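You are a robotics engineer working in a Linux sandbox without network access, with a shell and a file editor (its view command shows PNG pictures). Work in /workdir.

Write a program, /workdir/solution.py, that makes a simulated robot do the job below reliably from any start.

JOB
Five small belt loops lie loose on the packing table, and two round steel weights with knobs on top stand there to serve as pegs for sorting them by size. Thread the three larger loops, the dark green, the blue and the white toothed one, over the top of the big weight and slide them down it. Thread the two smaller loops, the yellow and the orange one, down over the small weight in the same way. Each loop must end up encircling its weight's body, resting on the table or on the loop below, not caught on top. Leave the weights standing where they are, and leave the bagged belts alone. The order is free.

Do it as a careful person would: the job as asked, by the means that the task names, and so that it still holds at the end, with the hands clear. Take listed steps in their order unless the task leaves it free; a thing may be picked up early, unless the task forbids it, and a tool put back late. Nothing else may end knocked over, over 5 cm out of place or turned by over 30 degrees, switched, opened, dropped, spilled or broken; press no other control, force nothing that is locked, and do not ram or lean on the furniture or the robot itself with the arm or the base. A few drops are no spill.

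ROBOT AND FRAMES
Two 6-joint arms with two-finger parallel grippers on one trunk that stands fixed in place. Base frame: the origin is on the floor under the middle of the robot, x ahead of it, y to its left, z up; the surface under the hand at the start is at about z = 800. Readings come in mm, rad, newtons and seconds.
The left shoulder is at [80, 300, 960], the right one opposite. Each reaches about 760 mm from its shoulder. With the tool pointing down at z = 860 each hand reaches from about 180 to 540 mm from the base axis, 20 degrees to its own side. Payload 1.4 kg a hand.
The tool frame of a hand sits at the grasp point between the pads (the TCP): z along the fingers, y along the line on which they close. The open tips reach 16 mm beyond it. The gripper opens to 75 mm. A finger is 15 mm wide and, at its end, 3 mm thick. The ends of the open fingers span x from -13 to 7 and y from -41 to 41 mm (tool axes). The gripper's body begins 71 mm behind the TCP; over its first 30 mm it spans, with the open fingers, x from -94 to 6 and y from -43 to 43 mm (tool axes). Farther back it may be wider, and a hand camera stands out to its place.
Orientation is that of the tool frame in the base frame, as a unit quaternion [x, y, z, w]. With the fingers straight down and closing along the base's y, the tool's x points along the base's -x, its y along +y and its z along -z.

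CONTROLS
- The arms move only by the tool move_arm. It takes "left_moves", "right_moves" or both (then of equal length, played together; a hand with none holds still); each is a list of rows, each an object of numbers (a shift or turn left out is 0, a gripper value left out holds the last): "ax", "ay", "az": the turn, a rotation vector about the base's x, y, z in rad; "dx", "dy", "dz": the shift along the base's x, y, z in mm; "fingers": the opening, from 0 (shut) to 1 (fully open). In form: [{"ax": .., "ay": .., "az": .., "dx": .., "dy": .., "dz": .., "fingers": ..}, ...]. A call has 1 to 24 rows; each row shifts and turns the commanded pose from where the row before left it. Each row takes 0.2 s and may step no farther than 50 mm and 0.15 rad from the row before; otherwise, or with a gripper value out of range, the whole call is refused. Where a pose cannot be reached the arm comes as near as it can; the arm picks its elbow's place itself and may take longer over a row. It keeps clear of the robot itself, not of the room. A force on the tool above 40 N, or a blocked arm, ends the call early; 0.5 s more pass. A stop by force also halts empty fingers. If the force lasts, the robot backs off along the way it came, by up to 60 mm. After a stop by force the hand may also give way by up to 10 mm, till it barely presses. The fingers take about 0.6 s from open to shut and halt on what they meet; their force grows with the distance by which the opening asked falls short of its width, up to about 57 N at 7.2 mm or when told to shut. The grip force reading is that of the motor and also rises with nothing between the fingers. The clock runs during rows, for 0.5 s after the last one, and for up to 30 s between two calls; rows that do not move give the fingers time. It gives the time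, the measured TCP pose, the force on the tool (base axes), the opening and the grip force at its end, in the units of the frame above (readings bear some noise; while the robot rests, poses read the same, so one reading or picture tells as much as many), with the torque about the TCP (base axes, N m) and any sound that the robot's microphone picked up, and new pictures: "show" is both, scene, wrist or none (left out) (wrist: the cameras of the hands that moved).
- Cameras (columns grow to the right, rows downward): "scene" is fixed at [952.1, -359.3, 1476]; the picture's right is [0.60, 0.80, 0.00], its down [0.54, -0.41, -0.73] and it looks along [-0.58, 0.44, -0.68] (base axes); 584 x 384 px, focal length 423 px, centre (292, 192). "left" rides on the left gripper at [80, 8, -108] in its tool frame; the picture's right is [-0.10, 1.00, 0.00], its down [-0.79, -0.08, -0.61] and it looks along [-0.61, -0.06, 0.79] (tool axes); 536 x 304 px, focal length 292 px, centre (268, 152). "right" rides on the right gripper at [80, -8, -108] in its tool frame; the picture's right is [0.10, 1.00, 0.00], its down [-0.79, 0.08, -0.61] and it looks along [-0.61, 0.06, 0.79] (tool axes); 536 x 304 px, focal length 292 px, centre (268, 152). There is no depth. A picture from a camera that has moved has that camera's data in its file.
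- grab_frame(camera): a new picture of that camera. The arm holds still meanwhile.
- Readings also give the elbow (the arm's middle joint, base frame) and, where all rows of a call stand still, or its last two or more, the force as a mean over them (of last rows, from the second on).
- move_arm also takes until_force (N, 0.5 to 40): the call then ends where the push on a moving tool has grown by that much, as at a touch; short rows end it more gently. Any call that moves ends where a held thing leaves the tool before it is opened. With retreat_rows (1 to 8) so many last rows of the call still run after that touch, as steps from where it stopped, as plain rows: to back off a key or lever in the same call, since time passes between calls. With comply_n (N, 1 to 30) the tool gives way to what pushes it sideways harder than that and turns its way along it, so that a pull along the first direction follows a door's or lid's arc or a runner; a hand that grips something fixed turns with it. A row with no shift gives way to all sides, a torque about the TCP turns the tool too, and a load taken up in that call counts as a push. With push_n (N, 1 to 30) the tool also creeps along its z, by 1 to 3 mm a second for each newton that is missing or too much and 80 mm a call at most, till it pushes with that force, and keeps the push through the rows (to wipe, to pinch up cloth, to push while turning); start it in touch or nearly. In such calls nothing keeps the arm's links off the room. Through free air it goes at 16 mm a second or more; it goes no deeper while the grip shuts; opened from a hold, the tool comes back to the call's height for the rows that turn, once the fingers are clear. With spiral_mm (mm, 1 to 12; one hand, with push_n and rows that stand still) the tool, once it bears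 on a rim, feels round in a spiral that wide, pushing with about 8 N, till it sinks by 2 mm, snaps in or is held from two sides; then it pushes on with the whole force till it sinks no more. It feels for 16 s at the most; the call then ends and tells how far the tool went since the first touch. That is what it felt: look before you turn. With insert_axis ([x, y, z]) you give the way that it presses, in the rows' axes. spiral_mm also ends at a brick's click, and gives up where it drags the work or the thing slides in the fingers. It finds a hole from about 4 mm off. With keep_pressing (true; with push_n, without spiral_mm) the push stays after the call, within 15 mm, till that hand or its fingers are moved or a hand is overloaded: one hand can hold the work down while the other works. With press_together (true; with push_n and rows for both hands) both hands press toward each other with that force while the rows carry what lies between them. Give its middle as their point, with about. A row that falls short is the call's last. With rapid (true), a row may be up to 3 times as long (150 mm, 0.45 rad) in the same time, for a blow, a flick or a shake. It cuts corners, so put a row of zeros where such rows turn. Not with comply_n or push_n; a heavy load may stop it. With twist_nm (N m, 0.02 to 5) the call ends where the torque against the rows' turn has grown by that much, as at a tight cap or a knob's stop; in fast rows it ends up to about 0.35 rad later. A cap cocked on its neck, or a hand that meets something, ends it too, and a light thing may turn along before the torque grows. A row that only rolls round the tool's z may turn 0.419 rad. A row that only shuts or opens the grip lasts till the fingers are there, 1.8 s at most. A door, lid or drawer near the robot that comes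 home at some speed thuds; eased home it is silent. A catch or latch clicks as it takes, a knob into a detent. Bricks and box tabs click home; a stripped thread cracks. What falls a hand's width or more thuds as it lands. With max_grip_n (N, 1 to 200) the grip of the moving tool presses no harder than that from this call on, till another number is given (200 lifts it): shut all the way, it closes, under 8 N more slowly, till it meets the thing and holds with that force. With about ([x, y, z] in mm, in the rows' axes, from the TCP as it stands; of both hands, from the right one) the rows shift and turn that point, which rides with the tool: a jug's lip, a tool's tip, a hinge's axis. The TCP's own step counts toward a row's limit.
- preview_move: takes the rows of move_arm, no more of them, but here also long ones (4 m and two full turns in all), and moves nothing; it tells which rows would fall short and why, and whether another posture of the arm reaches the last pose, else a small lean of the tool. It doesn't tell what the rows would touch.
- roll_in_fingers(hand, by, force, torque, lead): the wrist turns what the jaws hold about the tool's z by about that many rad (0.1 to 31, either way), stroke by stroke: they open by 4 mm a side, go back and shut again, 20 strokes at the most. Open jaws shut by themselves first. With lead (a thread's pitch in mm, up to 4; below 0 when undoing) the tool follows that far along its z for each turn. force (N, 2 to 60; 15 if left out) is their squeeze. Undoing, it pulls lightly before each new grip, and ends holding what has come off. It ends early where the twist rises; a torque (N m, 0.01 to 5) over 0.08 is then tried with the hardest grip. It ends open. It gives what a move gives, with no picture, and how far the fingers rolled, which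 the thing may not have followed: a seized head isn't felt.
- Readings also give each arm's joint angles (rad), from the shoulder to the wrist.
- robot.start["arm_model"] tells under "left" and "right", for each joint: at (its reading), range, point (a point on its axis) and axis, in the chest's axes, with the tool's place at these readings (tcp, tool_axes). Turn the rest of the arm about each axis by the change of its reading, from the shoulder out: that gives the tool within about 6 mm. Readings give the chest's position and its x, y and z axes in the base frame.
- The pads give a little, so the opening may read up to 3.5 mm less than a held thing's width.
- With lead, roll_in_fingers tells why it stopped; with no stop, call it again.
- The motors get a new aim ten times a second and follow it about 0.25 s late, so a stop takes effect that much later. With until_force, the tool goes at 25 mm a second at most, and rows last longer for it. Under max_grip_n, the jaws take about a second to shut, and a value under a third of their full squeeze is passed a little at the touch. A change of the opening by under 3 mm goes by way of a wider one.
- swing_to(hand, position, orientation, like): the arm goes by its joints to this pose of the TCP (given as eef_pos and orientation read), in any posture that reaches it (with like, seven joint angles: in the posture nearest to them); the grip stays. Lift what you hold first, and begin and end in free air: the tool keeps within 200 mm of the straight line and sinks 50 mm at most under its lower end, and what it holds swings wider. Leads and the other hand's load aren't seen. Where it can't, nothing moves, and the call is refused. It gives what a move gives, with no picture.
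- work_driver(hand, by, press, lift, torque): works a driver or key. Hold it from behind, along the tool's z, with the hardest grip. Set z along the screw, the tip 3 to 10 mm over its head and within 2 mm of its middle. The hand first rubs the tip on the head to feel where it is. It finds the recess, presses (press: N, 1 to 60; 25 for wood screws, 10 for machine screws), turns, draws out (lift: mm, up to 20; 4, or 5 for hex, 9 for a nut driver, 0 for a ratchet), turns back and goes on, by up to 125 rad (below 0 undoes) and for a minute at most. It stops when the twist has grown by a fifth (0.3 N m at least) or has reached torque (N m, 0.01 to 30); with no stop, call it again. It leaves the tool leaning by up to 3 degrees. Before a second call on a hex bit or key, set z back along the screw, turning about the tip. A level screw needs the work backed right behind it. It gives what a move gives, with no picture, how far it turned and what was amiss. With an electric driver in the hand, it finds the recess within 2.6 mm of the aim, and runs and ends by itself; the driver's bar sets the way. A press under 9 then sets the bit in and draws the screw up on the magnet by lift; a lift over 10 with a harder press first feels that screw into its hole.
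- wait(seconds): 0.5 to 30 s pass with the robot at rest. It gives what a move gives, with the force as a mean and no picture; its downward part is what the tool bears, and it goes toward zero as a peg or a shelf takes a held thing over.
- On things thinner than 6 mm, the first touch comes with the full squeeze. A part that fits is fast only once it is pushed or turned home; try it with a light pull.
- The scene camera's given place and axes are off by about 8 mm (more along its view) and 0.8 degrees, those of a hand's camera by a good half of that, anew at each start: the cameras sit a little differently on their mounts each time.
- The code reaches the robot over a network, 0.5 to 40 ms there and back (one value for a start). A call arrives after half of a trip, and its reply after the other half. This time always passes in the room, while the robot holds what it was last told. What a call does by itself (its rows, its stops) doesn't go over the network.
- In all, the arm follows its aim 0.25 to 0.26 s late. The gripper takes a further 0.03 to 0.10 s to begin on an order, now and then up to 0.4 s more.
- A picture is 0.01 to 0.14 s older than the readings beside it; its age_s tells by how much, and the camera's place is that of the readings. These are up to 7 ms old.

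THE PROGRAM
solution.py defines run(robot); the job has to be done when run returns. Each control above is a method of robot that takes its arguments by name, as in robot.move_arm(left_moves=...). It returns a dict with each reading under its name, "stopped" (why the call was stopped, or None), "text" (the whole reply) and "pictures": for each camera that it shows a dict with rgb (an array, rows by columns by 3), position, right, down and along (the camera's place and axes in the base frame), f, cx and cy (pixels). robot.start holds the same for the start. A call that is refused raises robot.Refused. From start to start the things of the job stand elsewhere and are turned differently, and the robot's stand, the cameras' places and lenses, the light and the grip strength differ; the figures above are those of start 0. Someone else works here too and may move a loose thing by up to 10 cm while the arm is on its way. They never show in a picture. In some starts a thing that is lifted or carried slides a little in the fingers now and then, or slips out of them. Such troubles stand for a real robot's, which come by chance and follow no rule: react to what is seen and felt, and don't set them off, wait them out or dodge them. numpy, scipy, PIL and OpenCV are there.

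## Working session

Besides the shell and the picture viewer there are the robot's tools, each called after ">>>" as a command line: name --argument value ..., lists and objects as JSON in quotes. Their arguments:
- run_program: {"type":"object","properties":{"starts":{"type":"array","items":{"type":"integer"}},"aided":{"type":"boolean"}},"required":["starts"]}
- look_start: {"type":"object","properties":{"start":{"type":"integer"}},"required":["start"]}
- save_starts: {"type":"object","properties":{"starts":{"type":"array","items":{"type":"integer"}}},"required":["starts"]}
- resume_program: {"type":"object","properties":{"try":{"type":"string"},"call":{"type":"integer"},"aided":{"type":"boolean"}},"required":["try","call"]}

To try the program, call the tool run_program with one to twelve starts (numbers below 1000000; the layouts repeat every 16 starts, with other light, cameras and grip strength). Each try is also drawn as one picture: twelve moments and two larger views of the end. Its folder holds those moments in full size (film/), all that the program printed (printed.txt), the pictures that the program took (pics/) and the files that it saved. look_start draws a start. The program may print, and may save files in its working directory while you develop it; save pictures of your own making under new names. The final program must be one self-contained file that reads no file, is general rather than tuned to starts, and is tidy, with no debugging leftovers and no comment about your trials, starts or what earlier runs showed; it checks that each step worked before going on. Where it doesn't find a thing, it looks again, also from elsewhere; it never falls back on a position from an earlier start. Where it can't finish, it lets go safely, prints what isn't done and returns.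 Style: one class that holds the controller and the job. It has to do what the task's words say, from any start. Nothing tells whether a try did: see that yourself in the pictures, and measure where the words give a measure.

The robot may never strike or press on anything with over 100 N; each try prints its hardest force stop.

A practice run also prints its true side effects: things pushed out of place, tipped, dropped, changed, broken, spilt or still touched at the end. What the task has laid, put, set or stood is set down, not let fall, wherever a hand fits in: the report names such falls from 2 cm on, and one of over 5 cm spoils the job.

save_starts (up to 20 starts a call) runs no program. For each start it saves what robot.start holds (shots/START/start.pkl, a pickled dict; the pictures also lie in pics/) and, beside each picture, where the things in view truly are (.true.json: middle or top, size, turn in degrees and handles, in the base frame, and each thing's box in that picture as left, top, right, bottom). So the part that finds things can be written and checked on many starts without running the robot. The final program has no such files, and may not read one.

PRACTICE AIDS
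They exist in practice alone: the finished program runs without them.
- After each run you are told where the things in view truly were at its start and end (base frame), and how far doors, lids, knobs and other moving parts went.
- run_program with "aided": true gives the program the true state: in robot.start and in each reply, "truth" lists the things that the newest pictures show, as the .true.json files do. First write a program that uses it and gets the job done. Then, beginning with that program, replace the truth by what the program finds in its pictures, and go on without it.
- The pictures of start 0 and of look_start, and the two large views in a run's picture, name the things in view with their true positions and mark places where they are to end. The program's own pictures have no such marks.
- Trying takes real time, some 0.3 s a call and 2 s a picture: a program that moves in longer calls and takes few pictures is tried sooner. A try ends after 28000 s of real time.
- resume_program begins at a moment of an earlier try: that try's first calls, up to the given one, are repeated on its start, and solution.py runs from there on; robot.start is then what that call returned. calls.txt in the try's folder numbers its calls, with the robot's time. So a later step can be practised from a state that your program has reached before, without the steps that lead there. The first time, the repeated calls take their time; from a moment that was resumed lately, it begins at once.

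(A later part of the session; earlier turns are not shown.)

```bash
cd /workdir && grep -E "SETBACK|TRUTH (big|green)|discover.*green|CHOOSE|grip 0" runs/037_start154/trace.txt | sed -e 's/  */ /g' | cut -c1-140
```

```text
 5 5.9 discover v3 None green [ 665. -156.9 800. ] 0 [670.0, -154.0, 806.0] 0
 7 13.2 CHOOSE white None right lean 35 nu 70 excess -0
 10 19.2 TRUTH big [581.0, -89.0, 833.0] -> [578.0, -162.0, 833.0] tilt 0
 15 26.7 grip 0.0 -> 2.2
 20 35.5 SETBACK another loop lies against the big weight
 30 50.0 discover v10 right green False False [670.0, -154.0, 806.0] 0
 31 50.0 discover v11 None green [ 665.3 -156.9 800. ] 0 [670.0, -154.0, 806.0] 0
 34 70.2 discover v12 right green [ 716.9 -143.4 832.2] 5 [670.0, -154.0, 806.0] 0
 36 84.3 discover v13 right green [ 667.4 -145.3 800. ] 0 [670.0, -154.0, 806.0] 0
 36 84.3 SETBACK the green loop is not where it was
 38 89.0 CHOOSE blue None right lean 30 nu 80 excess -1
 48 103.6 grip 0.0 -> 1.6
 70 137.1 CHOOSE white None right lean 30 nu 60 excess -0
 79 151.3 grip 0.0 -> 2.5
101 190.3 CHOOSE orange None left lean 24 nu 80 excess -2
108 201.2 grip 0.0 -> 1.2
128 231.7 CHOOSE yellow None left lean 24 nu 60 excess -2
135 242.2 grip 0.0 -> 1.6
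155 274.1 discover v47 None green [ 664.1 -156.9 800. ] 0 [670.0, -154.0, 806.0] 0
157 279.0 discover v48 right green [ 668.4 -161. 800. ] 0 [670.0, -154.0, 806.0] 0
159 282.8 CHOOSE green None right lean 30 nu 30 excess 1000
160 282.8 CHOOSE green [ 445. -160. 803.] right lean 35 nu 60 excess 52
163 288.3 SETBACK the green loop is not under the hand
166 292.2 discover v52 right green [ 665.2 -154.6 820.1] 15 [670.0, -154.0, 806.0] 0
168 307.9 CHOOSE green None right lean 24 nu 40 excess 24
171 313.1 SETBACK the green loop is not under the hand
174 317.0 discover v55 right green False False [670.0, -154.0, 806.0] 0
175 317.0 discover v56 None green [ 664.3 -156.9 800. ] 0 [670.0, -154.0, 806.0] 0
177 329.8 discover v57 right green [ 663.8 -157.6 800. ] 0 [670.0, -154.0, 806.0] 0
179 339.2 discover v58 right green [ 651.3 -155.9 803.3] 15 [670.0, -154.0, 806.0] 0
179 339.2 SETBACK the green loop is not where it was
181 354.6 discover v59 None green False False [670.0, -154.0, 806.0] 0
183 377.5 discover v60 right green False False [670.0, -154.0, 806.0] 0
186 399.4 discover v61 left green [ 658.9 -116.2 819.4] 2 [670.0, -154.0, 806.0] 0
189 411.0 discover v62 right green False False [670.0, -154.0, 806.0] 0
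190 411.0 discover v63 None green False False [670.0, -154.0, 806.0] 0
192 447.8 discover v64 right green False False [670.0, -154.0, 806.0] 0
193 447.8 discover v65 None green False False [670.0, -154.0, 806.0] 0
195 491.4 discover v66 right green False False [670.0, -154.0, 806.0] 0
196 491.4 discover v67 None green False False [670.0, -154.0, 806.0] 0
196 491.4 SETBACK the green loop is not where it was
198 526.8 discover v68 None green False False [670.0, -154.0, 806.0] 0
200 551.6 discover v69 right green False False [670.0, -154.0, 806.0] 0
203 573.5 discover v70 left green False False [670.0, -154.0, 806.0] 0
205 582.4 discover v71 left green False False [670.0, -154.0, 806.0] 0
207 598.6 discover v72 left green False False [670.0, -154.0, 806.0] 0
210 606.1 discover v73 right green False False [670.0, -154.0, 806.0] 0
212 620.3 discover v74 right green False False [670.0, -154.0, 806.0] 0
215 639.7 discover v75 left green False False [670.0, -154.0, 806.0] 0
217 642.9 discover v76 left green False False [670.0, -154.0, 806.0] 0
220 648.5 discover v77 right green False False [670.0, -154.0, 806.0] 0
222 652.1 discover v78 right green False False [670.0, -154.0, 806.0] 0
222 652.1 SETBACK not found: green
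224 676.9 discover v79 None green [ 664.9 -156.9 800. ] 0 [670.0, -154.0, 806.0] 0
226 682.5 CHOOSE green None right lean 30 nu 30 excess 1000
227 682.5 CHOOSE green [445. -70. 803.] right lean 40 nu 70 excess 56
230 689.4 SETBACK the green loop is not under the hand
233 693.3 CHOOSE green None right lean 30 nu 30 excess 1000
234 693.3 CHOOSE green [445. -55. 803.] right lean 40 nu 70 excess 57
237 699.8 SETBACK the green loop is not under the hand
240 703.8 discover v86 right green [ 679.1 -153.5 816.9] 2 [670.0, -154.0, 806.0] 0
242 730.3 CHOOSE green None right lean 35 nu 40 excess 38
254 746.9 grip 0.0 -> 1.6
256 751.0 SETBACK the right hand did not get where it was sent
258 753.2 TRUTH big [579.0, -162.0, 833.0] -> [455.0, -251.0, 833.0] tilt 0
272 777.2 SETBACK the green loop caught on the big weight
286 795.5 SETBACK the green loop caught on the big weight
294 805.6 TRUTH green [465.0, -250.0, 874.0] -> [417.0, -122.0, 806.0] tilt 0
296 807.8 TRUTH green [417.0, -122.0, 806.0] -> [418.0, -121.0, 809.0] tilt 6
298 810.1 TRUTH green [418.0, -121.0, 809.0] -> [416.0, -125.0, 806.0] tilt 0
300 812.7 TRUTH green [416.0, -125.0, 806.0] -> [417.0, -121.0, 810.0] tilt 8
302 815.5 TRUTH green [417.0, -121.0, 810.0] -> [414.0, -128.0, 806.0] tilt 0
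```

View /workdir/runs/037_start154/film.png

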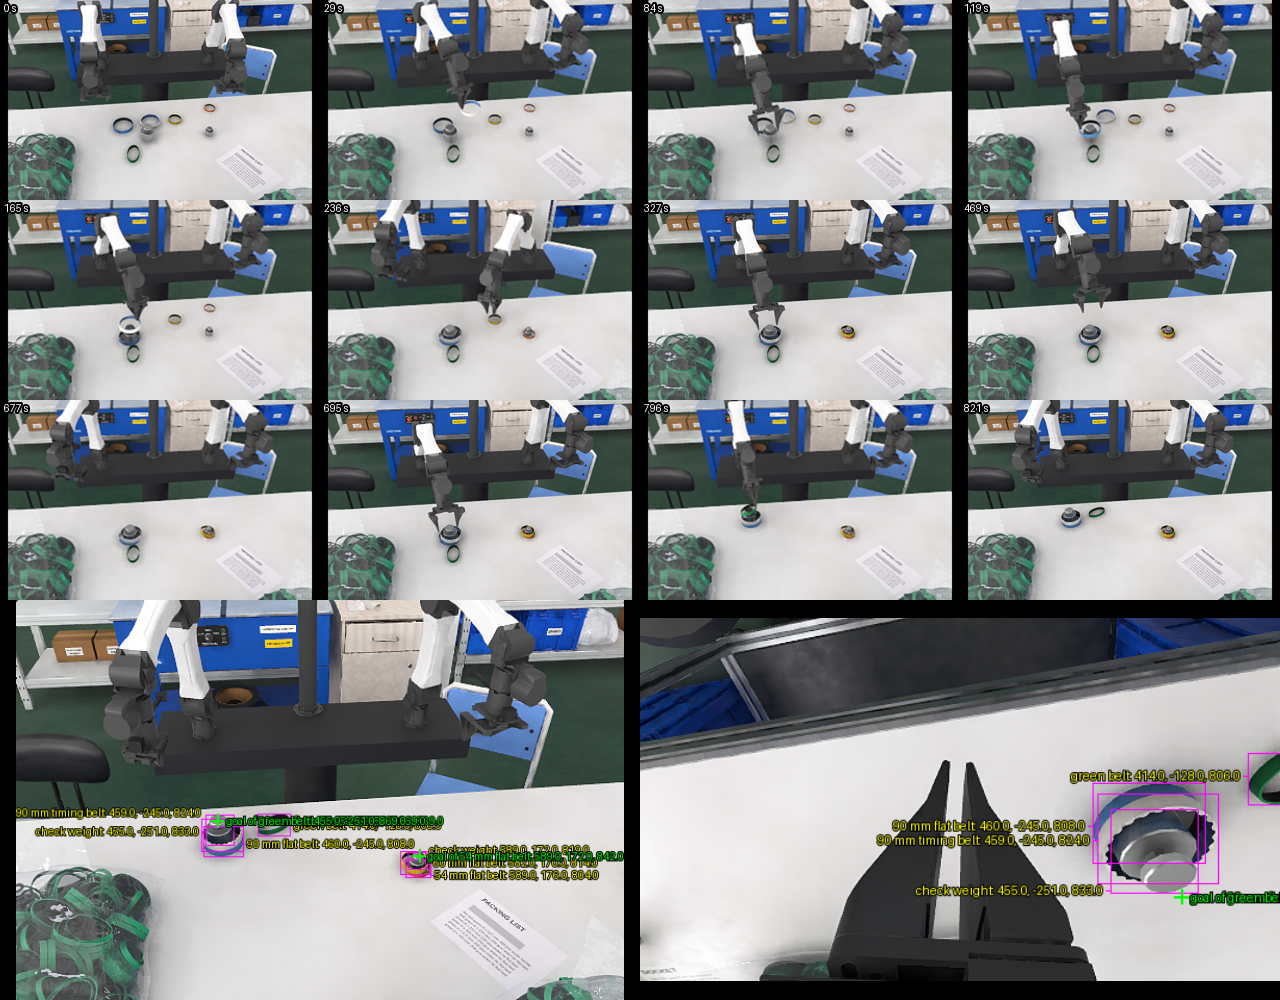

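```bash
cd /workdir; ls; ls dev src; wc -l src/*.py; cat src/a_head.py src/b_vision.py
```

```text
__pycache__
dev
pics
runs
shots
solution.py
src
start0
view
dev:
att.py
base.py
build.sh
cal1.py
cal2.py
cal3.py
cal4.py
cling.py
crop.py
debug.py
e1.py
e10.py
e11.py
e12.py
e13.py
e2.py
e3.py
e4.py
e5.py
e6.py
e7.py
e8.py
e9.py
ed.py
fr.py
grips.py
hex.py
hex2.py
kin.py
mk.sh
nudge.py
off.py
ovl.py
per.py
sheet.py
show.sh
slide.py
solution_028.py
src_022
src_024
src_028
src_036
src_037
t_crop.py
t_d.py
t_fr.py
t_fr2.py
t_g.py
t_hand.py
t_held.py
t_ik.py
t_one.py
t_plan.py
t_re.py
t_sc2.py
t_sc3.py
t_scene.py
t_share.py
t_tilt.py
t_tip.py
t_w.py
t_w2.py
touch.py
touch2.py
tr.sh
vis0.py
vw.py
x1.py
x2.py
x3.py

src:
a_head.py
b_vision.py
c_arm.py
d_job.py
z_tail.py
  147 src/a_head.py
  303 src/b_vision.py
  134 src/c_arm.py
  499 src/d_job.py
    4 src/z_tail.py
 1087 total
"""Sort five belt loops onto two check weights.

Each loop is pinched by its wall, carried over its weight and lowered under
the hand camera, which sees loop and weight together. Lengths are in mm, poses
are 4 x 4 matrices, and a thing's frame lies in the middle of its underside.
"""
import cv2
import numpy as np
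from numpy.linalg import inv, norm
from scipy.spatial.transform import Rotation

TABLE = 800.0
HANDS = {"left": 1, "right": -1}

# The loops in the order of work: outer half axes, height, wall thickness, how much of the
# visible hole is not to be counted on, hue in degrees, and the weight that each goes on.
LOOPS = {
    "blue": dict(axes=(45, 45), height=15.5, wall=2.3, sag=5.7, hue=212, weight="big"),
    "white": dict(axes=(45, 45), height=16.0, wall=3.7, sag=5.2, hue=215, weight="big"),
    "orange": dict(axes=(27, 27), height=7.6, wall=2.3, sag=3.3, hue=22, weight="small"),
    "yellow": dict(axes=(30, 30), height=11.8, wall=2.3, sag=3.7, hue=48, weight="small"),
    "green": dict(axes=(41.5, 24.7), height=12.6, wall=2.3, sag=0.7, hue=140, weight="big"),
}
# Radius and height of the rims of a weight: foot, shoulder, neck and knob.
RIMS = np.array([(28.9, 1.5), (28.9, 42.4), (27.3, 44.1), (11.2, 44.6), (11.2, 57.2),
                 (18.7, 57.3), (18.7, 64.3), (17.0, 66.0)])
WEIGHTS = {name: dict(axes=(28.9 * scale,) * 2, height=66 * scale, shoulder=44.1 * scale,
                      knob=18.7 * scale, rims=RIMS * scale)
           for name, scale in (("big", 1.0), ("small", 0.585))}
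THINGS = {**LOOPS, **WEIGHTS}

UP = np.array([0.0, 0.0, 1.0])
DOWN = np.diag([-1.0, 1.0, -1.0, 1.0])
TIP = np.array([7.0, 0.0, 16.0])    # the corner of the fingertips that is lowest when the tool leans
PAD = np.array([1.0, 0.0, 12.0])    # the point of the pads that takes a loop's wall
DEPTH = 8.0                         # how far the fingertips reach down the wall
GAPE = 30.0                         # opening with which the fingers straddle a wall
EASE = 5.0                          # by how much they open to let go
OPEN = 75.0
TRAVEL = TABLE + 86                 # height at which the tool and its load pass over everything
LEANS = np.radians([0, 6, 12, 18, 24, 30, 35, 40, 44, 47])
REACH = 740.0                       # distance from a shoulder up to which things are looked for
WEIGHT_FIT = 0.58                   # share of its outline that must fit for a weight in a new place
NEVER = 1000.0                      # cost of what cannot be done
PATIENCE = 10                       # setbacks after which a loop is given up
STEPS = 90                          # steps after which the job is given up

SCALE = np.array([1, 1, 1, 80, 80, 80])    # weighs shifts against turns
JOINTS = [0, 1, 3, 4, 5, 6]
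# How far a joint's command runs ahead of it against friction, turning up and down; a first guess.
LEAD = np.array([[2.5, 13, 8, 5, 4, 4.5], [-2.5, -17, -8, -6, -4, -4.5]]) / 1000


def rigid(shift=(0, 0, 0), turn=(0, 0, 0)):
    """Pose, or stack of poses, from shifts and rotation vectors."""
    shift, turn = np.broadcast_arrays(np.array(shift, float), np.array(turn, float))
    pose = np.tile(np.eye(4), shift.shape[:-1] + (1, 1))
    matrices = Rotation.from_rotvec(np.array(turn).reshape(-1, 3)).as_matrix()
    pose[..., :3, :3] = matrices.reshape(shift.shape + (3,))
    pose[..., :3, 3] = shift
    return pose


def offset(pose, origin):
    """Shift and rotation vector, in base axes, that lead from origin to pose."""
    turn = pose[..., :3, :3] @ origin[..., :3, :3].swapaxes(-1, -2)
    turn = Rotation.from_matrix(turn.reshape(-1, 3, 3)).as_rotvec().reshape(turn.shape[:-1])
    return np.concatenate([pose[..., :3, 3] - origin[..., :3, 3], turn], axis=-1)


def displaced(pose, change):
    """The pose shifted and turned about its own origin: the inverse of offset."""
    change = np.asarray(change, float)
    result = rigid(turn=change[..., 3:]) @ pose
    result[..., :3, 3] = pose[..., :3, 3] + change[..., :3]
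    return result


def apply(pose, points):
    return points @ pose[..., :3, :3].swapaxes(-1, -2) + pose[..., None, :3, 3]


def flat(spot, yaw=0.0, height=0.0):
    """Level pose, or stack of poses, over a spot of the table."""
    shift = np.array(spot, float)[..., [0, 1, 1]] * (1, 1, 0) + np.multiply.outer(TABLE + height, UP)
    return rigid(shift, np.multiply.outer(yaw, UP))


def leaning(lean):
    """Tool poses whose fingers point down and, by these angles, along x."""
    return rigid(turn=np.multiply.outer(lean, (0, -1, 0))) @ DOWN


def heading(pose):
    """The angle of a pose about the vertical; for a tool, the way that it leans."""
    return np.arctan2(-pose[..., 0, 1], pose[..., 1, 1])


def tilt(pose):
    return np.arccos(np.minimum(np.abs(pose[..., 2, 2]), 1))


def nearer(spot):
    return "left" if spot[1] > 0 else "right"


def lattice(*coordinates):
    return np.stack(np.meshgrid(*coordinates, indexing="ij"), axis=-1).reshape(-1, len(coordinates))


def ramp(value, low, high):
    return np.clip((value - low) / (high - low), 0, 1)


def sample(image, pixels):
    """Bilinear samples of an image at a two-dimensional array of (column, row) pairs."""
    return cv2.remap(image, pixels.astype(np.float32), None, cv2.INTER_LINEAR)


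class Setback(Exception):
    """A step did not work out; the message tells how."""


class LoopSorter:
    """The controller of both arms and the job."""

    def __init__(self, robot):
        self.robot, self.start, self.reading = robot, robot.start, robot.start
        self.random = np.random.default_rng(0)
        self.command = {hand: self.measured(hand) for hand in HANDS}
        self.lead = {hand: LEAD.copy() for hand in HANDS}
        self.fix = {hand: np.zeros(6) for hand in HANDS}    # from the tool as read to the tool as seen
        self.doubt = dict.fromkeys(HANDS, 16.0)             # how far off that still may be
        self.seats = {hand: [] for hand in HANDS}           # measured places of the camera on the tool
        self.parked = set()
        self.place = {}                                     # pose of each thing that has been found
        self.stand = {}                                     # where each weight was last seen from close by
        self.refuted = []                                   # things and places where they proved not to be
        self.missed = []                                    # tool poses at which a pinch failed
        self.threaded = []
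        self.held = None                                    # name of the loop in the fingers
        self.holder = None
        self.grasp = None                                   # its pose in the tool's frame
        self.attempts = 0                                   # tries at threading that are left to this grip
        self.moves = dict.fromkeys(LOOPS, 0)                # how often each loop was set aside
        self.setbacks = dict.fromkeys(LOOPS, 0)

    # ---------------------------------------------------------------- shapes

    @staticmethod
    def distance(name, points):
        """Rough signed distance from points, in a thing's frame, to that thing."""
        thing = THINGS[name]
        x, y, z = np.moveaxis(points, -1, 0)
        if name in WEIGHTS:
            beside = np.hypot(x, y) - np.interp(z, thing["rims"][:, 1], thing["rims"][:, 0])
            over_body = np.maximum(np.hypot(x, y) - thing["axes"][0], z - thing["shoulder"])
            beside = np.where(z > thing["shoulder"], np.minimum(beside, over_body), beside)
        else:
            a, b = thing["axes"]
            scale = np.hypot(x / a, y / b) + 1e-9
            outside = (scale - 1) * scale / (np.hypot(x / a ** 2, y / b ** 2) + 1e-9 / b)
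            beside = np.maximum(outside, -outside - thing["wall"])
        return np.maximum(beside, np.maximum(z - thing["height"], -z))

    @staticmethod
    def thickness(up):
        """Thickness of a finger at this distance from its end."""
        return 3 + 0.4 * up + 0.3 * np.maximum(up - 20, 0)

    def hull(self, opening, whole=True):
        """Points on the fingers and, if whole, on the gripper's body and camera; tool frame."""
        up, along, side, depth = lattice(np.arange(0, 70, 4.0), np.linspace(0, 1, 5), (-1, 1), (0, 1)).T
        fingers = np.c_[TIP[0] - along * (15 + 0.8 * up),
                        side * (opening / 2 + depth * self.thickness(up)), TIP[2] - up]
        body = lattice(np.linspace(-94, 6, 4), np.linspace(-45, 45, 4), (-71, -105, -140))
        camera = lattice((35, 65, 98), (-28, 0, 28), (-100, -125))
        return np.r_[fingers, body, camera] if whole else fingers

    @staticmethod
    def rim(name, inset=0.0):
        """Points round a loop's underside, in its frame."""
        angle = np.radians(np.arange(0, 360, 10))
        return np.c_[np.c_[np.cos(angle), np.sin(angle)] * np.subtract(LOOPS[name]["axes"], inset), 0 * angle]

    @staticmethod
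    def contour(name, eye):
        """Edge points of a thing seen from eye, in its frame.

        Rows hold the point, a point farther along the edge, a point on the edge's coloured
        side, and the cue that marks this side: 0 none, 1 the hue, 2 the hue or the dark lining.
        """
        thing = THINGS[name]
        a, b = thing["axes"]

        def at(angle, inset, z):
            return np.c_[(a - inset) * np.cos(angle), (b - inset) * np.sin(angle), z + 0 * angle]

        if name in WEIGHTS:
            rims = [(a - r, z, 0, 0, (0, 0)) for r, z in thing["rims"]]
            flank, flank_cue = thing["rims"][1, 1], 0
        else:
            flank, wall = thing["height"], thing["wall"]
            if name == "white":
                inset, cues, flank_cue = wall, [(0, -1), (-1, 0), (0, 1), (-1, 1)], 0
            else:
                inset, cues, flank_cue = wall / 2, [(1, -1), (-1, 2), (1, -1), (-1, 2)], 1
            rims = [(d, z, inset, abs(z - 1.2), cue) for (d, z), cue in
                    zip([(0, 0), (0, flank), (wall, flank), (wall, 0)], cues)]
        rows = []
        for inset, z, marked_inset, marked_z, (near_cue, far_cue) in rims:
            count = int(np.clip(60 * (a - inset) / a, 24, 60))
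            angle = (np.arange(count) + 0.5) * 2 * np.pi / count
            point, ahead = at(angle, inset, z), at(angle + 0.02, inset, z)
            cue = np.where(np.cross(ahead - point, eye - point)[:, 2] < 0, near_cue, far_cue)
            rows.append(np.c_[point, ahead, at(angle, marked_inset, marked_z), cue][cue >= 0])
        half = np.arccos(min(1, 1 / np.hypot(eye[0] / a, eye[1] / b)))
        z = np.linspace(0.15, 0.85, max(2, int(8 * flank / a))) * flank
        for side in (-half, half):
            angle = np.arctan2(eye[1] / b, eye[0] / a) + side + 0 * z
            rows.append(np.c_[at(angle, 0, z), at(angle, 0, z + 1), at(angle, 1, z), flank_cue + 0 * z])
        return np.vstack(rows)

    # ---------------------------------------------------------------- seeing

    def view(self, picture, hand=None):
        """A picture in the table's white, with the best known pose of its camera."""
        rgb = picture["rgb"].astype(np.float32)
        grey = rgb.mean(axis=2)
        plain = (np.ptp(rgb, axis=2) < 0.2 * (grey + 20)) & (grey >= np.percentile(grey, 55))
        image = cv2.GaussianBlur(rgb / np.median(rgb[plain], axis=0), (0, 0), 0.7)
        pose = rigid(picture["position"])
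        axes = np.c_[picture["right"], picture["down"], picture["along"]]
        pose[:3, :3] = Rotation.from_matrix(axes).as_matrix()
        view = dict(image=image, hsv=cv2.cvtColor(image, cv2.COLOR_RGB2HSV), pose=pose, hand=hand,
                    f=picture["f"], centre=np.array([picture["cx"], picture["cy"]]) - 0.5,
                    near=pose[2, 3] < TABLE + 300)
        if hand:
            view["pose"] = inv(self.measured(hand)) @ pose
            self.align(view)
            view["tool"] = self.tool(hand)
            view["pose"] = view["tool"] @ view["pose"]
        return view

    def align(self, view):
        """Correct a hand camera's place, in the tool's frame, by the tips of the open fingers."""
        opening, seats = self.opening(view["hand"]), self.seats[view["hand"]]
        if opening > OPEN - 5:
            tips = TIP - 2.4 * UP + np.outer((-1, 1), (0, opening / 2 + 1.5, 0))
            pixels = self.project(view, tips)[:, None] + lattice(*[np.arange(-25, 25.1, 0.5)] * 2)
            dark, arc = ramp(view["hsv"][..., 2], 0.7, 0.3), np.radians(np.arange(0, 181, 30))
            within, around = (np.mean([sample(dark, pixels + step) for step in steps], axis=0) for steps in
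                              ([(0, 1), (0, 3), (0, 6)], np.c_[5 * np.cos(arc), -3 * np.sin(arc)]))
            rays = (pixels[(0, 1), (within - around).argmax(axis=1)] - view["centre"]) / view["f"]
            planes = np.vstack([np.c_[np.eye(2), -ray] for ray in rays]) @ view["pose"][:3, :3].T
            seat, misfit = np.linalg.lstsq(planes, (planes * tips.repeat(2, axis=0)).sum(axis=1), None)[:2]
            if (within - around).max(axis=1).min() > 0.85 and misfit.sum() < 1:
                seats.append(seat)
        if seats:
            view["pose"][:3, 3] = np.median(seats, axis=0)

    @staticmethod
    def project(view, points):
        local = apply(inv(view["pose"]), points)
        return view["f"] * local[..., :2] / np.maximum(local[..., 2:], 1) + view["centre"]

    @staticmethod
    def cues(view, name):
        """Two maps: where the picture has the thing's hue, and where that or a dark lining."""
        if name not in view:
            hue, saturation, value = cv2.split(view["hsv"])
            tint = 0 * hue
            if name in LOOPS:
                away = np.abs((hue - LOOPS[name]["hue"] + 180) % 360 - 180)
                pale, dim = 0.15 if view["near"] else 0.07, 0.04 if name == "white" else 0.1
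                tint = ramp(saturation, pale, 2.3 * pale) * ramp(value, dim, 2 * dim) * ramp(away, 24, 12)
            view[name] = np.dstack([tint, np.maximum(tint, ramp(value, 0.42, 0.25))])
        return view[name]

    def outline(self, view, name, pose, occlusion=True):
        """Visible edge points of a thing: base points, pixels, outward normals and cues."""
        eye = view["pose"][:3, 3]
        rows = self.contour(name, apply(inv(pose), eye[None])[0])
        points, ahead, marked = (apply(pose, rows[:, i:i + 3]) for i in (0, 3, 6))
        pixels = self.project(view, points)
        normals = (self.project(view, ahead) - pixels)[:, ::-1] * (1, -1)
        normals /= norm(normals, axis=1, keepdims=True) + 1e-9
        normals[((self.project(view, marked) - pixels) * normals).sum(axis=1) > 0] *= -1
        toward = (eye - points) / norm(eye - points, axis=1, keepdims=True)
        rays = points[:, None] + toward[:, None] * np.arange(1.5, 110, 0.9)[:, None]
        seen = self.distance(name, apply(inv(pose), rays)).min(axis=1) > -0.3
        if occlusion:
            size = view["image"].shape[1::-1]
            seen &= ((pixels > 4) & (pixels < np.subtract(size, 5))).all(axis=1)
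            rays = points[:, None] + toward[:, None] * np.arange(1.5, 190, 2)[:, None]
            for other, place in self.place.items():
                if other != name and norm(rays[:, ::4] - place[:3, 3], axis=2).min() < 75:
                    seen &= self.distance(other, apply(inv(place), rays)).min(axis=1) > 0.6
        if occlusion and view["hand"]:
            rays = eye - toward[:, None] * np.minimum(
                np.arange(30, 160, 2.0), norm(eye - points, axis=1)[:, None])[..., None]
            x, y, z = np.moveaxis(apply(inv(view["tool"]), rays), -1, 0)
            up, out = TIP[2] + 3 - z, np.abs(y) - self.opening(view["hand"]) / 2
            finger = (out > -3) & (out < self.thickness(up) + 2) | (up > 80)
            seen &= ~(finger & (up > 0) & (x < TIP[0] + 3) & (x > -8 - up)).any(axis=1)
        return points[seen], pixels[seen], normals[seen], rows[seen, 9].astype(int)

    def exposure(self, view, name, pose):
        """The share of a thing's outline that is in the picture and not hidden."""
        return len(self.outline(view, name, pose)[0]) / (len(self.outline(view, name, pose, False)[0]) + 1)

    def edges(self, view, name, pixels, normals, cue, reach):
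        """For each outline point, the offset to the fitting edge within reach, and its weight."""
        steps = np.arange(-reach - 2.5, reach + 2.6, 0.5)
        lines = pixels[:, None] + normals[:, None] * steps[:, None]
        across = 1.5 * (normals[:, ::-1] * (1, -1))[:, None]
        colour, mark = (sum(sample(image, lines + side * across) for side in (-1, 0, 1)) / 3
                        for image in (view["image"], self.cues(view, name)))
        each, steps = np.arange(len(pixels)), steps[5:-5]
        mark = mark[each, :, np.maximum(cue - 1, 0)]
        rise = np.maximum(mark[:, :-10], mark[:, 3:-7]) - mark[:, 10:]
        gate = np.where(cue[:, None] > 0, ramp(rise, 0.15, 0.65), 1)
        trend = colour[:, 8:] - colour[:, :-8]
        trend /= np.sqrt(3) * norm(trend, axis=2, keepdims=True) + 1e-6
        slope = np.maximum(((colour[:, 5:-3] - colour[:, 3:-5]) * trend).sum(axis=2), 0)
        before, middle, after = slope[:, :-2], slope[:, 1:-1], slope[:, 2:]
        strength = np.where(cue[:, None] > 0, middle, np.sqrt(np.minimum(middle, 0.08)))
        merit = gate * strength * (middle > before) * (middle >= after) * np.exp(-(steps / reach) ** 2)
        best = each, merit.argmax(axis=1)
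        bend = np.minimum(before[best] - 2 * middle[best] + after[best], -1e-9)
        shift = steps[best[1]] + np.clip(0.25 * (before[best] - after[best]) / bend, -0.5, 0.5)
        weight = np.where(cue > 0, ramp(middle[best], 0.015, 0.055), ramp(middle[best], 0.005, 0.02))
        return shift, weight * gate[best] * (merit[best] > 0)

    def refine(self, view, name, pose, prior, spread, reaches):
        """Pull a thing's outline onto the edges; gives the pose and the share that fits."""
        for reach in reaches:
            points, pixels, normals, cue = self.outline(view, name, pose)
            if len(points) < 30:
                return pose, 0.0
            shift, weight = self.edges(view, name, pixels, normals, cue, reach)
            trust = weight * np.where(cue > 0, 1, 0.6)
            pull = np.stack([((self.project(view, points + 0.1 * axis) - pixels) * normals).sum(axis=1)
                             for axis in np.eye(3)], axis=1) / 0.1
            jacobian = np.c_[pull, np.cross(points - pose[:3, 3], pull)]
            change = np.zeros(6)
            for _ in range(8):
                rest = shift - jacobian @ change
                weighted = jacobian.T * trust / (1 + (rest / (0.4 * reach)) ** 2)
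                change = np.linalg.solve(weighted @ jacobian + np.diag(spread ** -2),
                                         weighted @ shift - offset(pose, prior) / spread ** 2)
            pose = displaced(pose, change)
        slack = np.where((name == "white") & (cue > 0), 2.0, 1.2)
        return pose, float((weight * np.exp(-(rest / slack) ** 2)).sum() / (len(points) + 10))

    def search(self, view, name, prior, spread):
        """The few shifts of the prior pose at which the outline runs best along edges."""
        points, _, normals, cue = self.outline(view, name, prior, occlusion=False)
        if name in LOOPS:
            points, normals = points[cue > 0], normals[cue > 0]
        if len(points) < 10:
            return []
        pixel = norm(prior[:3, 3] - view["pose"][:3, 3]) / view["f"]
        tint, lined = cv2.split(self.cues(view, name))
        if name in LOOPS:
            blur = float(np.clip(1.5 / pixel, 1, 3))
            nearby = cv2.dilate(tint, np.ones((int(20 / pixel) + 1,) * 2))
            field = cv2.GaussianBlur(tint if name == "white" else lined * nearby, (0, 0), blur)
        else:
            field = view["image"].mean(axis=2)
        slopes = np.dstack([cv2.Sobel(field, -1, 1, 0), cv2.Sobel(field, -1, 0, 1)]) / 8
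        if name in WEIGHTS:
            foreign = np.maximum(lined, ramp(view["hsv"][..., 1], 0.2, 0.35))
            slopes *= 1 - cv2.dilate(foreign, np.ones((5, 5)))[..., None]
        shifts = self.random.standard_normal((6000, 3)) * spread[:3]
        slopes = sample(slopes, self.project(view, points + shifts[:, None]))
        along = (slopes * normals).sum(axis=2)
        if name in LOOPS:
            score = np.clip(-5 * blur * along, 0, 1).mean(axis=1)
        else:
            score = (along ** 2 / ((slopes ** 2).sum(axis=2) + 0.008 ** 2)).mean(axis=1)
        score -= 0.005 * ((shifts / spread[:3]) ** 2).sum(axis=1)
        centres, found = self.project(view, prior[:3, 3] + shifts), []
        for _ in range(3):
            best = score.argmax()
            found.append(rigid(shifts[best]) @ prior)
            score[norm(centres - centres[best], axis=1) < 4] = -np.inf
        return found

    def match(self, view, name, prior, spread):
        """Best pose of a thing near the prior one, and the share of its outline that fits."""
        spread, ray = np.array(spread, float), prior[:3, 3] - view["pose"][:3, 3]
        reaches = (3, 2, 2, 1.5) if name in WEIGHTS or norm(ray) > 1.2 * view["f"] else (12, 8, 5, 3, 2, 1.5)

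        def fits(poses, reaches):
            return [self.refine(view, name, pose, prior, spread, reaches) for pose in poses]

        def best(fits):
            return max(fits, key=lambda fit: fit[1] - 0.003 * norm(offset(fit[0], prior) / spread) ** 2)

        pose, share = best(fits([prior] + self.search(view, name, prior, spread), reaches))
        if name == "white" and view["near"]:    # its faint edges call for more starts, nearer and farther
            steps = np.outer((0, -3, 3, -6, 6), ray / norm(ray))
            unturned = rigid(steps + (pose - prior)[:3, 3]) @ prior
            return best(fits(rigid(2 * steps) @ pose, reaches) + fits(unturned, (5, 3, 3, 2, 1.5)))
        return pose, share

    def bare(self, view):
        """Map of where the picture shows nothing but table."""
        _, saturation, value = cv2.split(view["hsv"])
        return ramp(saturation, 0.25, 0.12) * ramp(value, 0.45, 0.65)

    def taken(self, name, spots):
        """Whether these spots were ruled out, or hold another thing that could pass for this one."""
        own = [name, self.held] + [loop for loop in self.threaded if LOOPS[loop]["weight"] == name]
        alike = [(other, place) for other, place in self.place.items()
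                 if other not in own and (name in WEIGHTS or {name, other} == {"white", "blue"})]
        alike += [(other, place) for other, place in self.refuted if other == name]
        return sum((norm(spots[..., :2] - place[:2, 3], axis=-1) < THINGS[other]["axes"][0] + 10)
                   & (spots[..., 2] < place[2, 3] + 9) for other, place in alike) > np.zeros(spots.shape[:-1])

    def candidates(self, view, name):
        """The spots of the table that have most of a thing's colour, the likeliest first."""
        thing, cell = THINGS[name], 4.0
        grid = np.stack(np.meshgrid(np.arange(180, 880, cell), np.arange(-560, 560, cell),
                                    [TABLE]), axis=-1)[:, :, 0]
        pixels = self.project(view, grid + UP * thing["height"] / 2)
        bare = sample(self.bare(view), pixels)
        if name in LOOPS:
            likeness = sample(self.cues(view, name), pixels)[..., 0]
        else:
            _, saturation, value = cv2.split(sample(view["hsv"], pixels))
            level = cv2.morphologyEx(value, cv2.MORPH_CLOSE, np.ones((35, 35)))
            likeness = ramp(value / (level + 1e-3), 0.92, 0.7) * ramp(value, 0.25, 0.4)
            likeness *= ramp(saturation, 0.25, 0.12)
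        size = thing["axes"][0] / cell
        inside = sample(np.ones_like(view["hsv"][..., 0]), pixels)
        around = (cv2.GaussianBlur(bare, (0, 0), size + 4)
                  / (cv2.GaussianBlur(inside, (0, 0), size + 4) + 1e-3))
        score = cv2.GaussianBlur(likeness, (0, 0), 0.8 * size) * ramp(around, 0.5, 0.8)
        score[self.taken(name, grid) | (np.hypot(grid[..., 0] - 80, np.abs(grid[..., 1]) - 300) > REACH)] = 0
        if view["hand"]:
            score[norm(grid - view["pose"][:3, 3], axis=-1) > 430] = 0
        if name in self.stand:
            score[norm(grid - self.stand[name], axis=-1) > 130] = 0
        spots, floor = [], max(0.01, 0.25 * score.max())
        while score.max() > floor:
            spots.append(grid.reshape(-1, 3)[score.argmax()])
            score[norm(grid - spots[-1], axis=-1) < thing["axes"][0] + 20] = 0
        return spots
```

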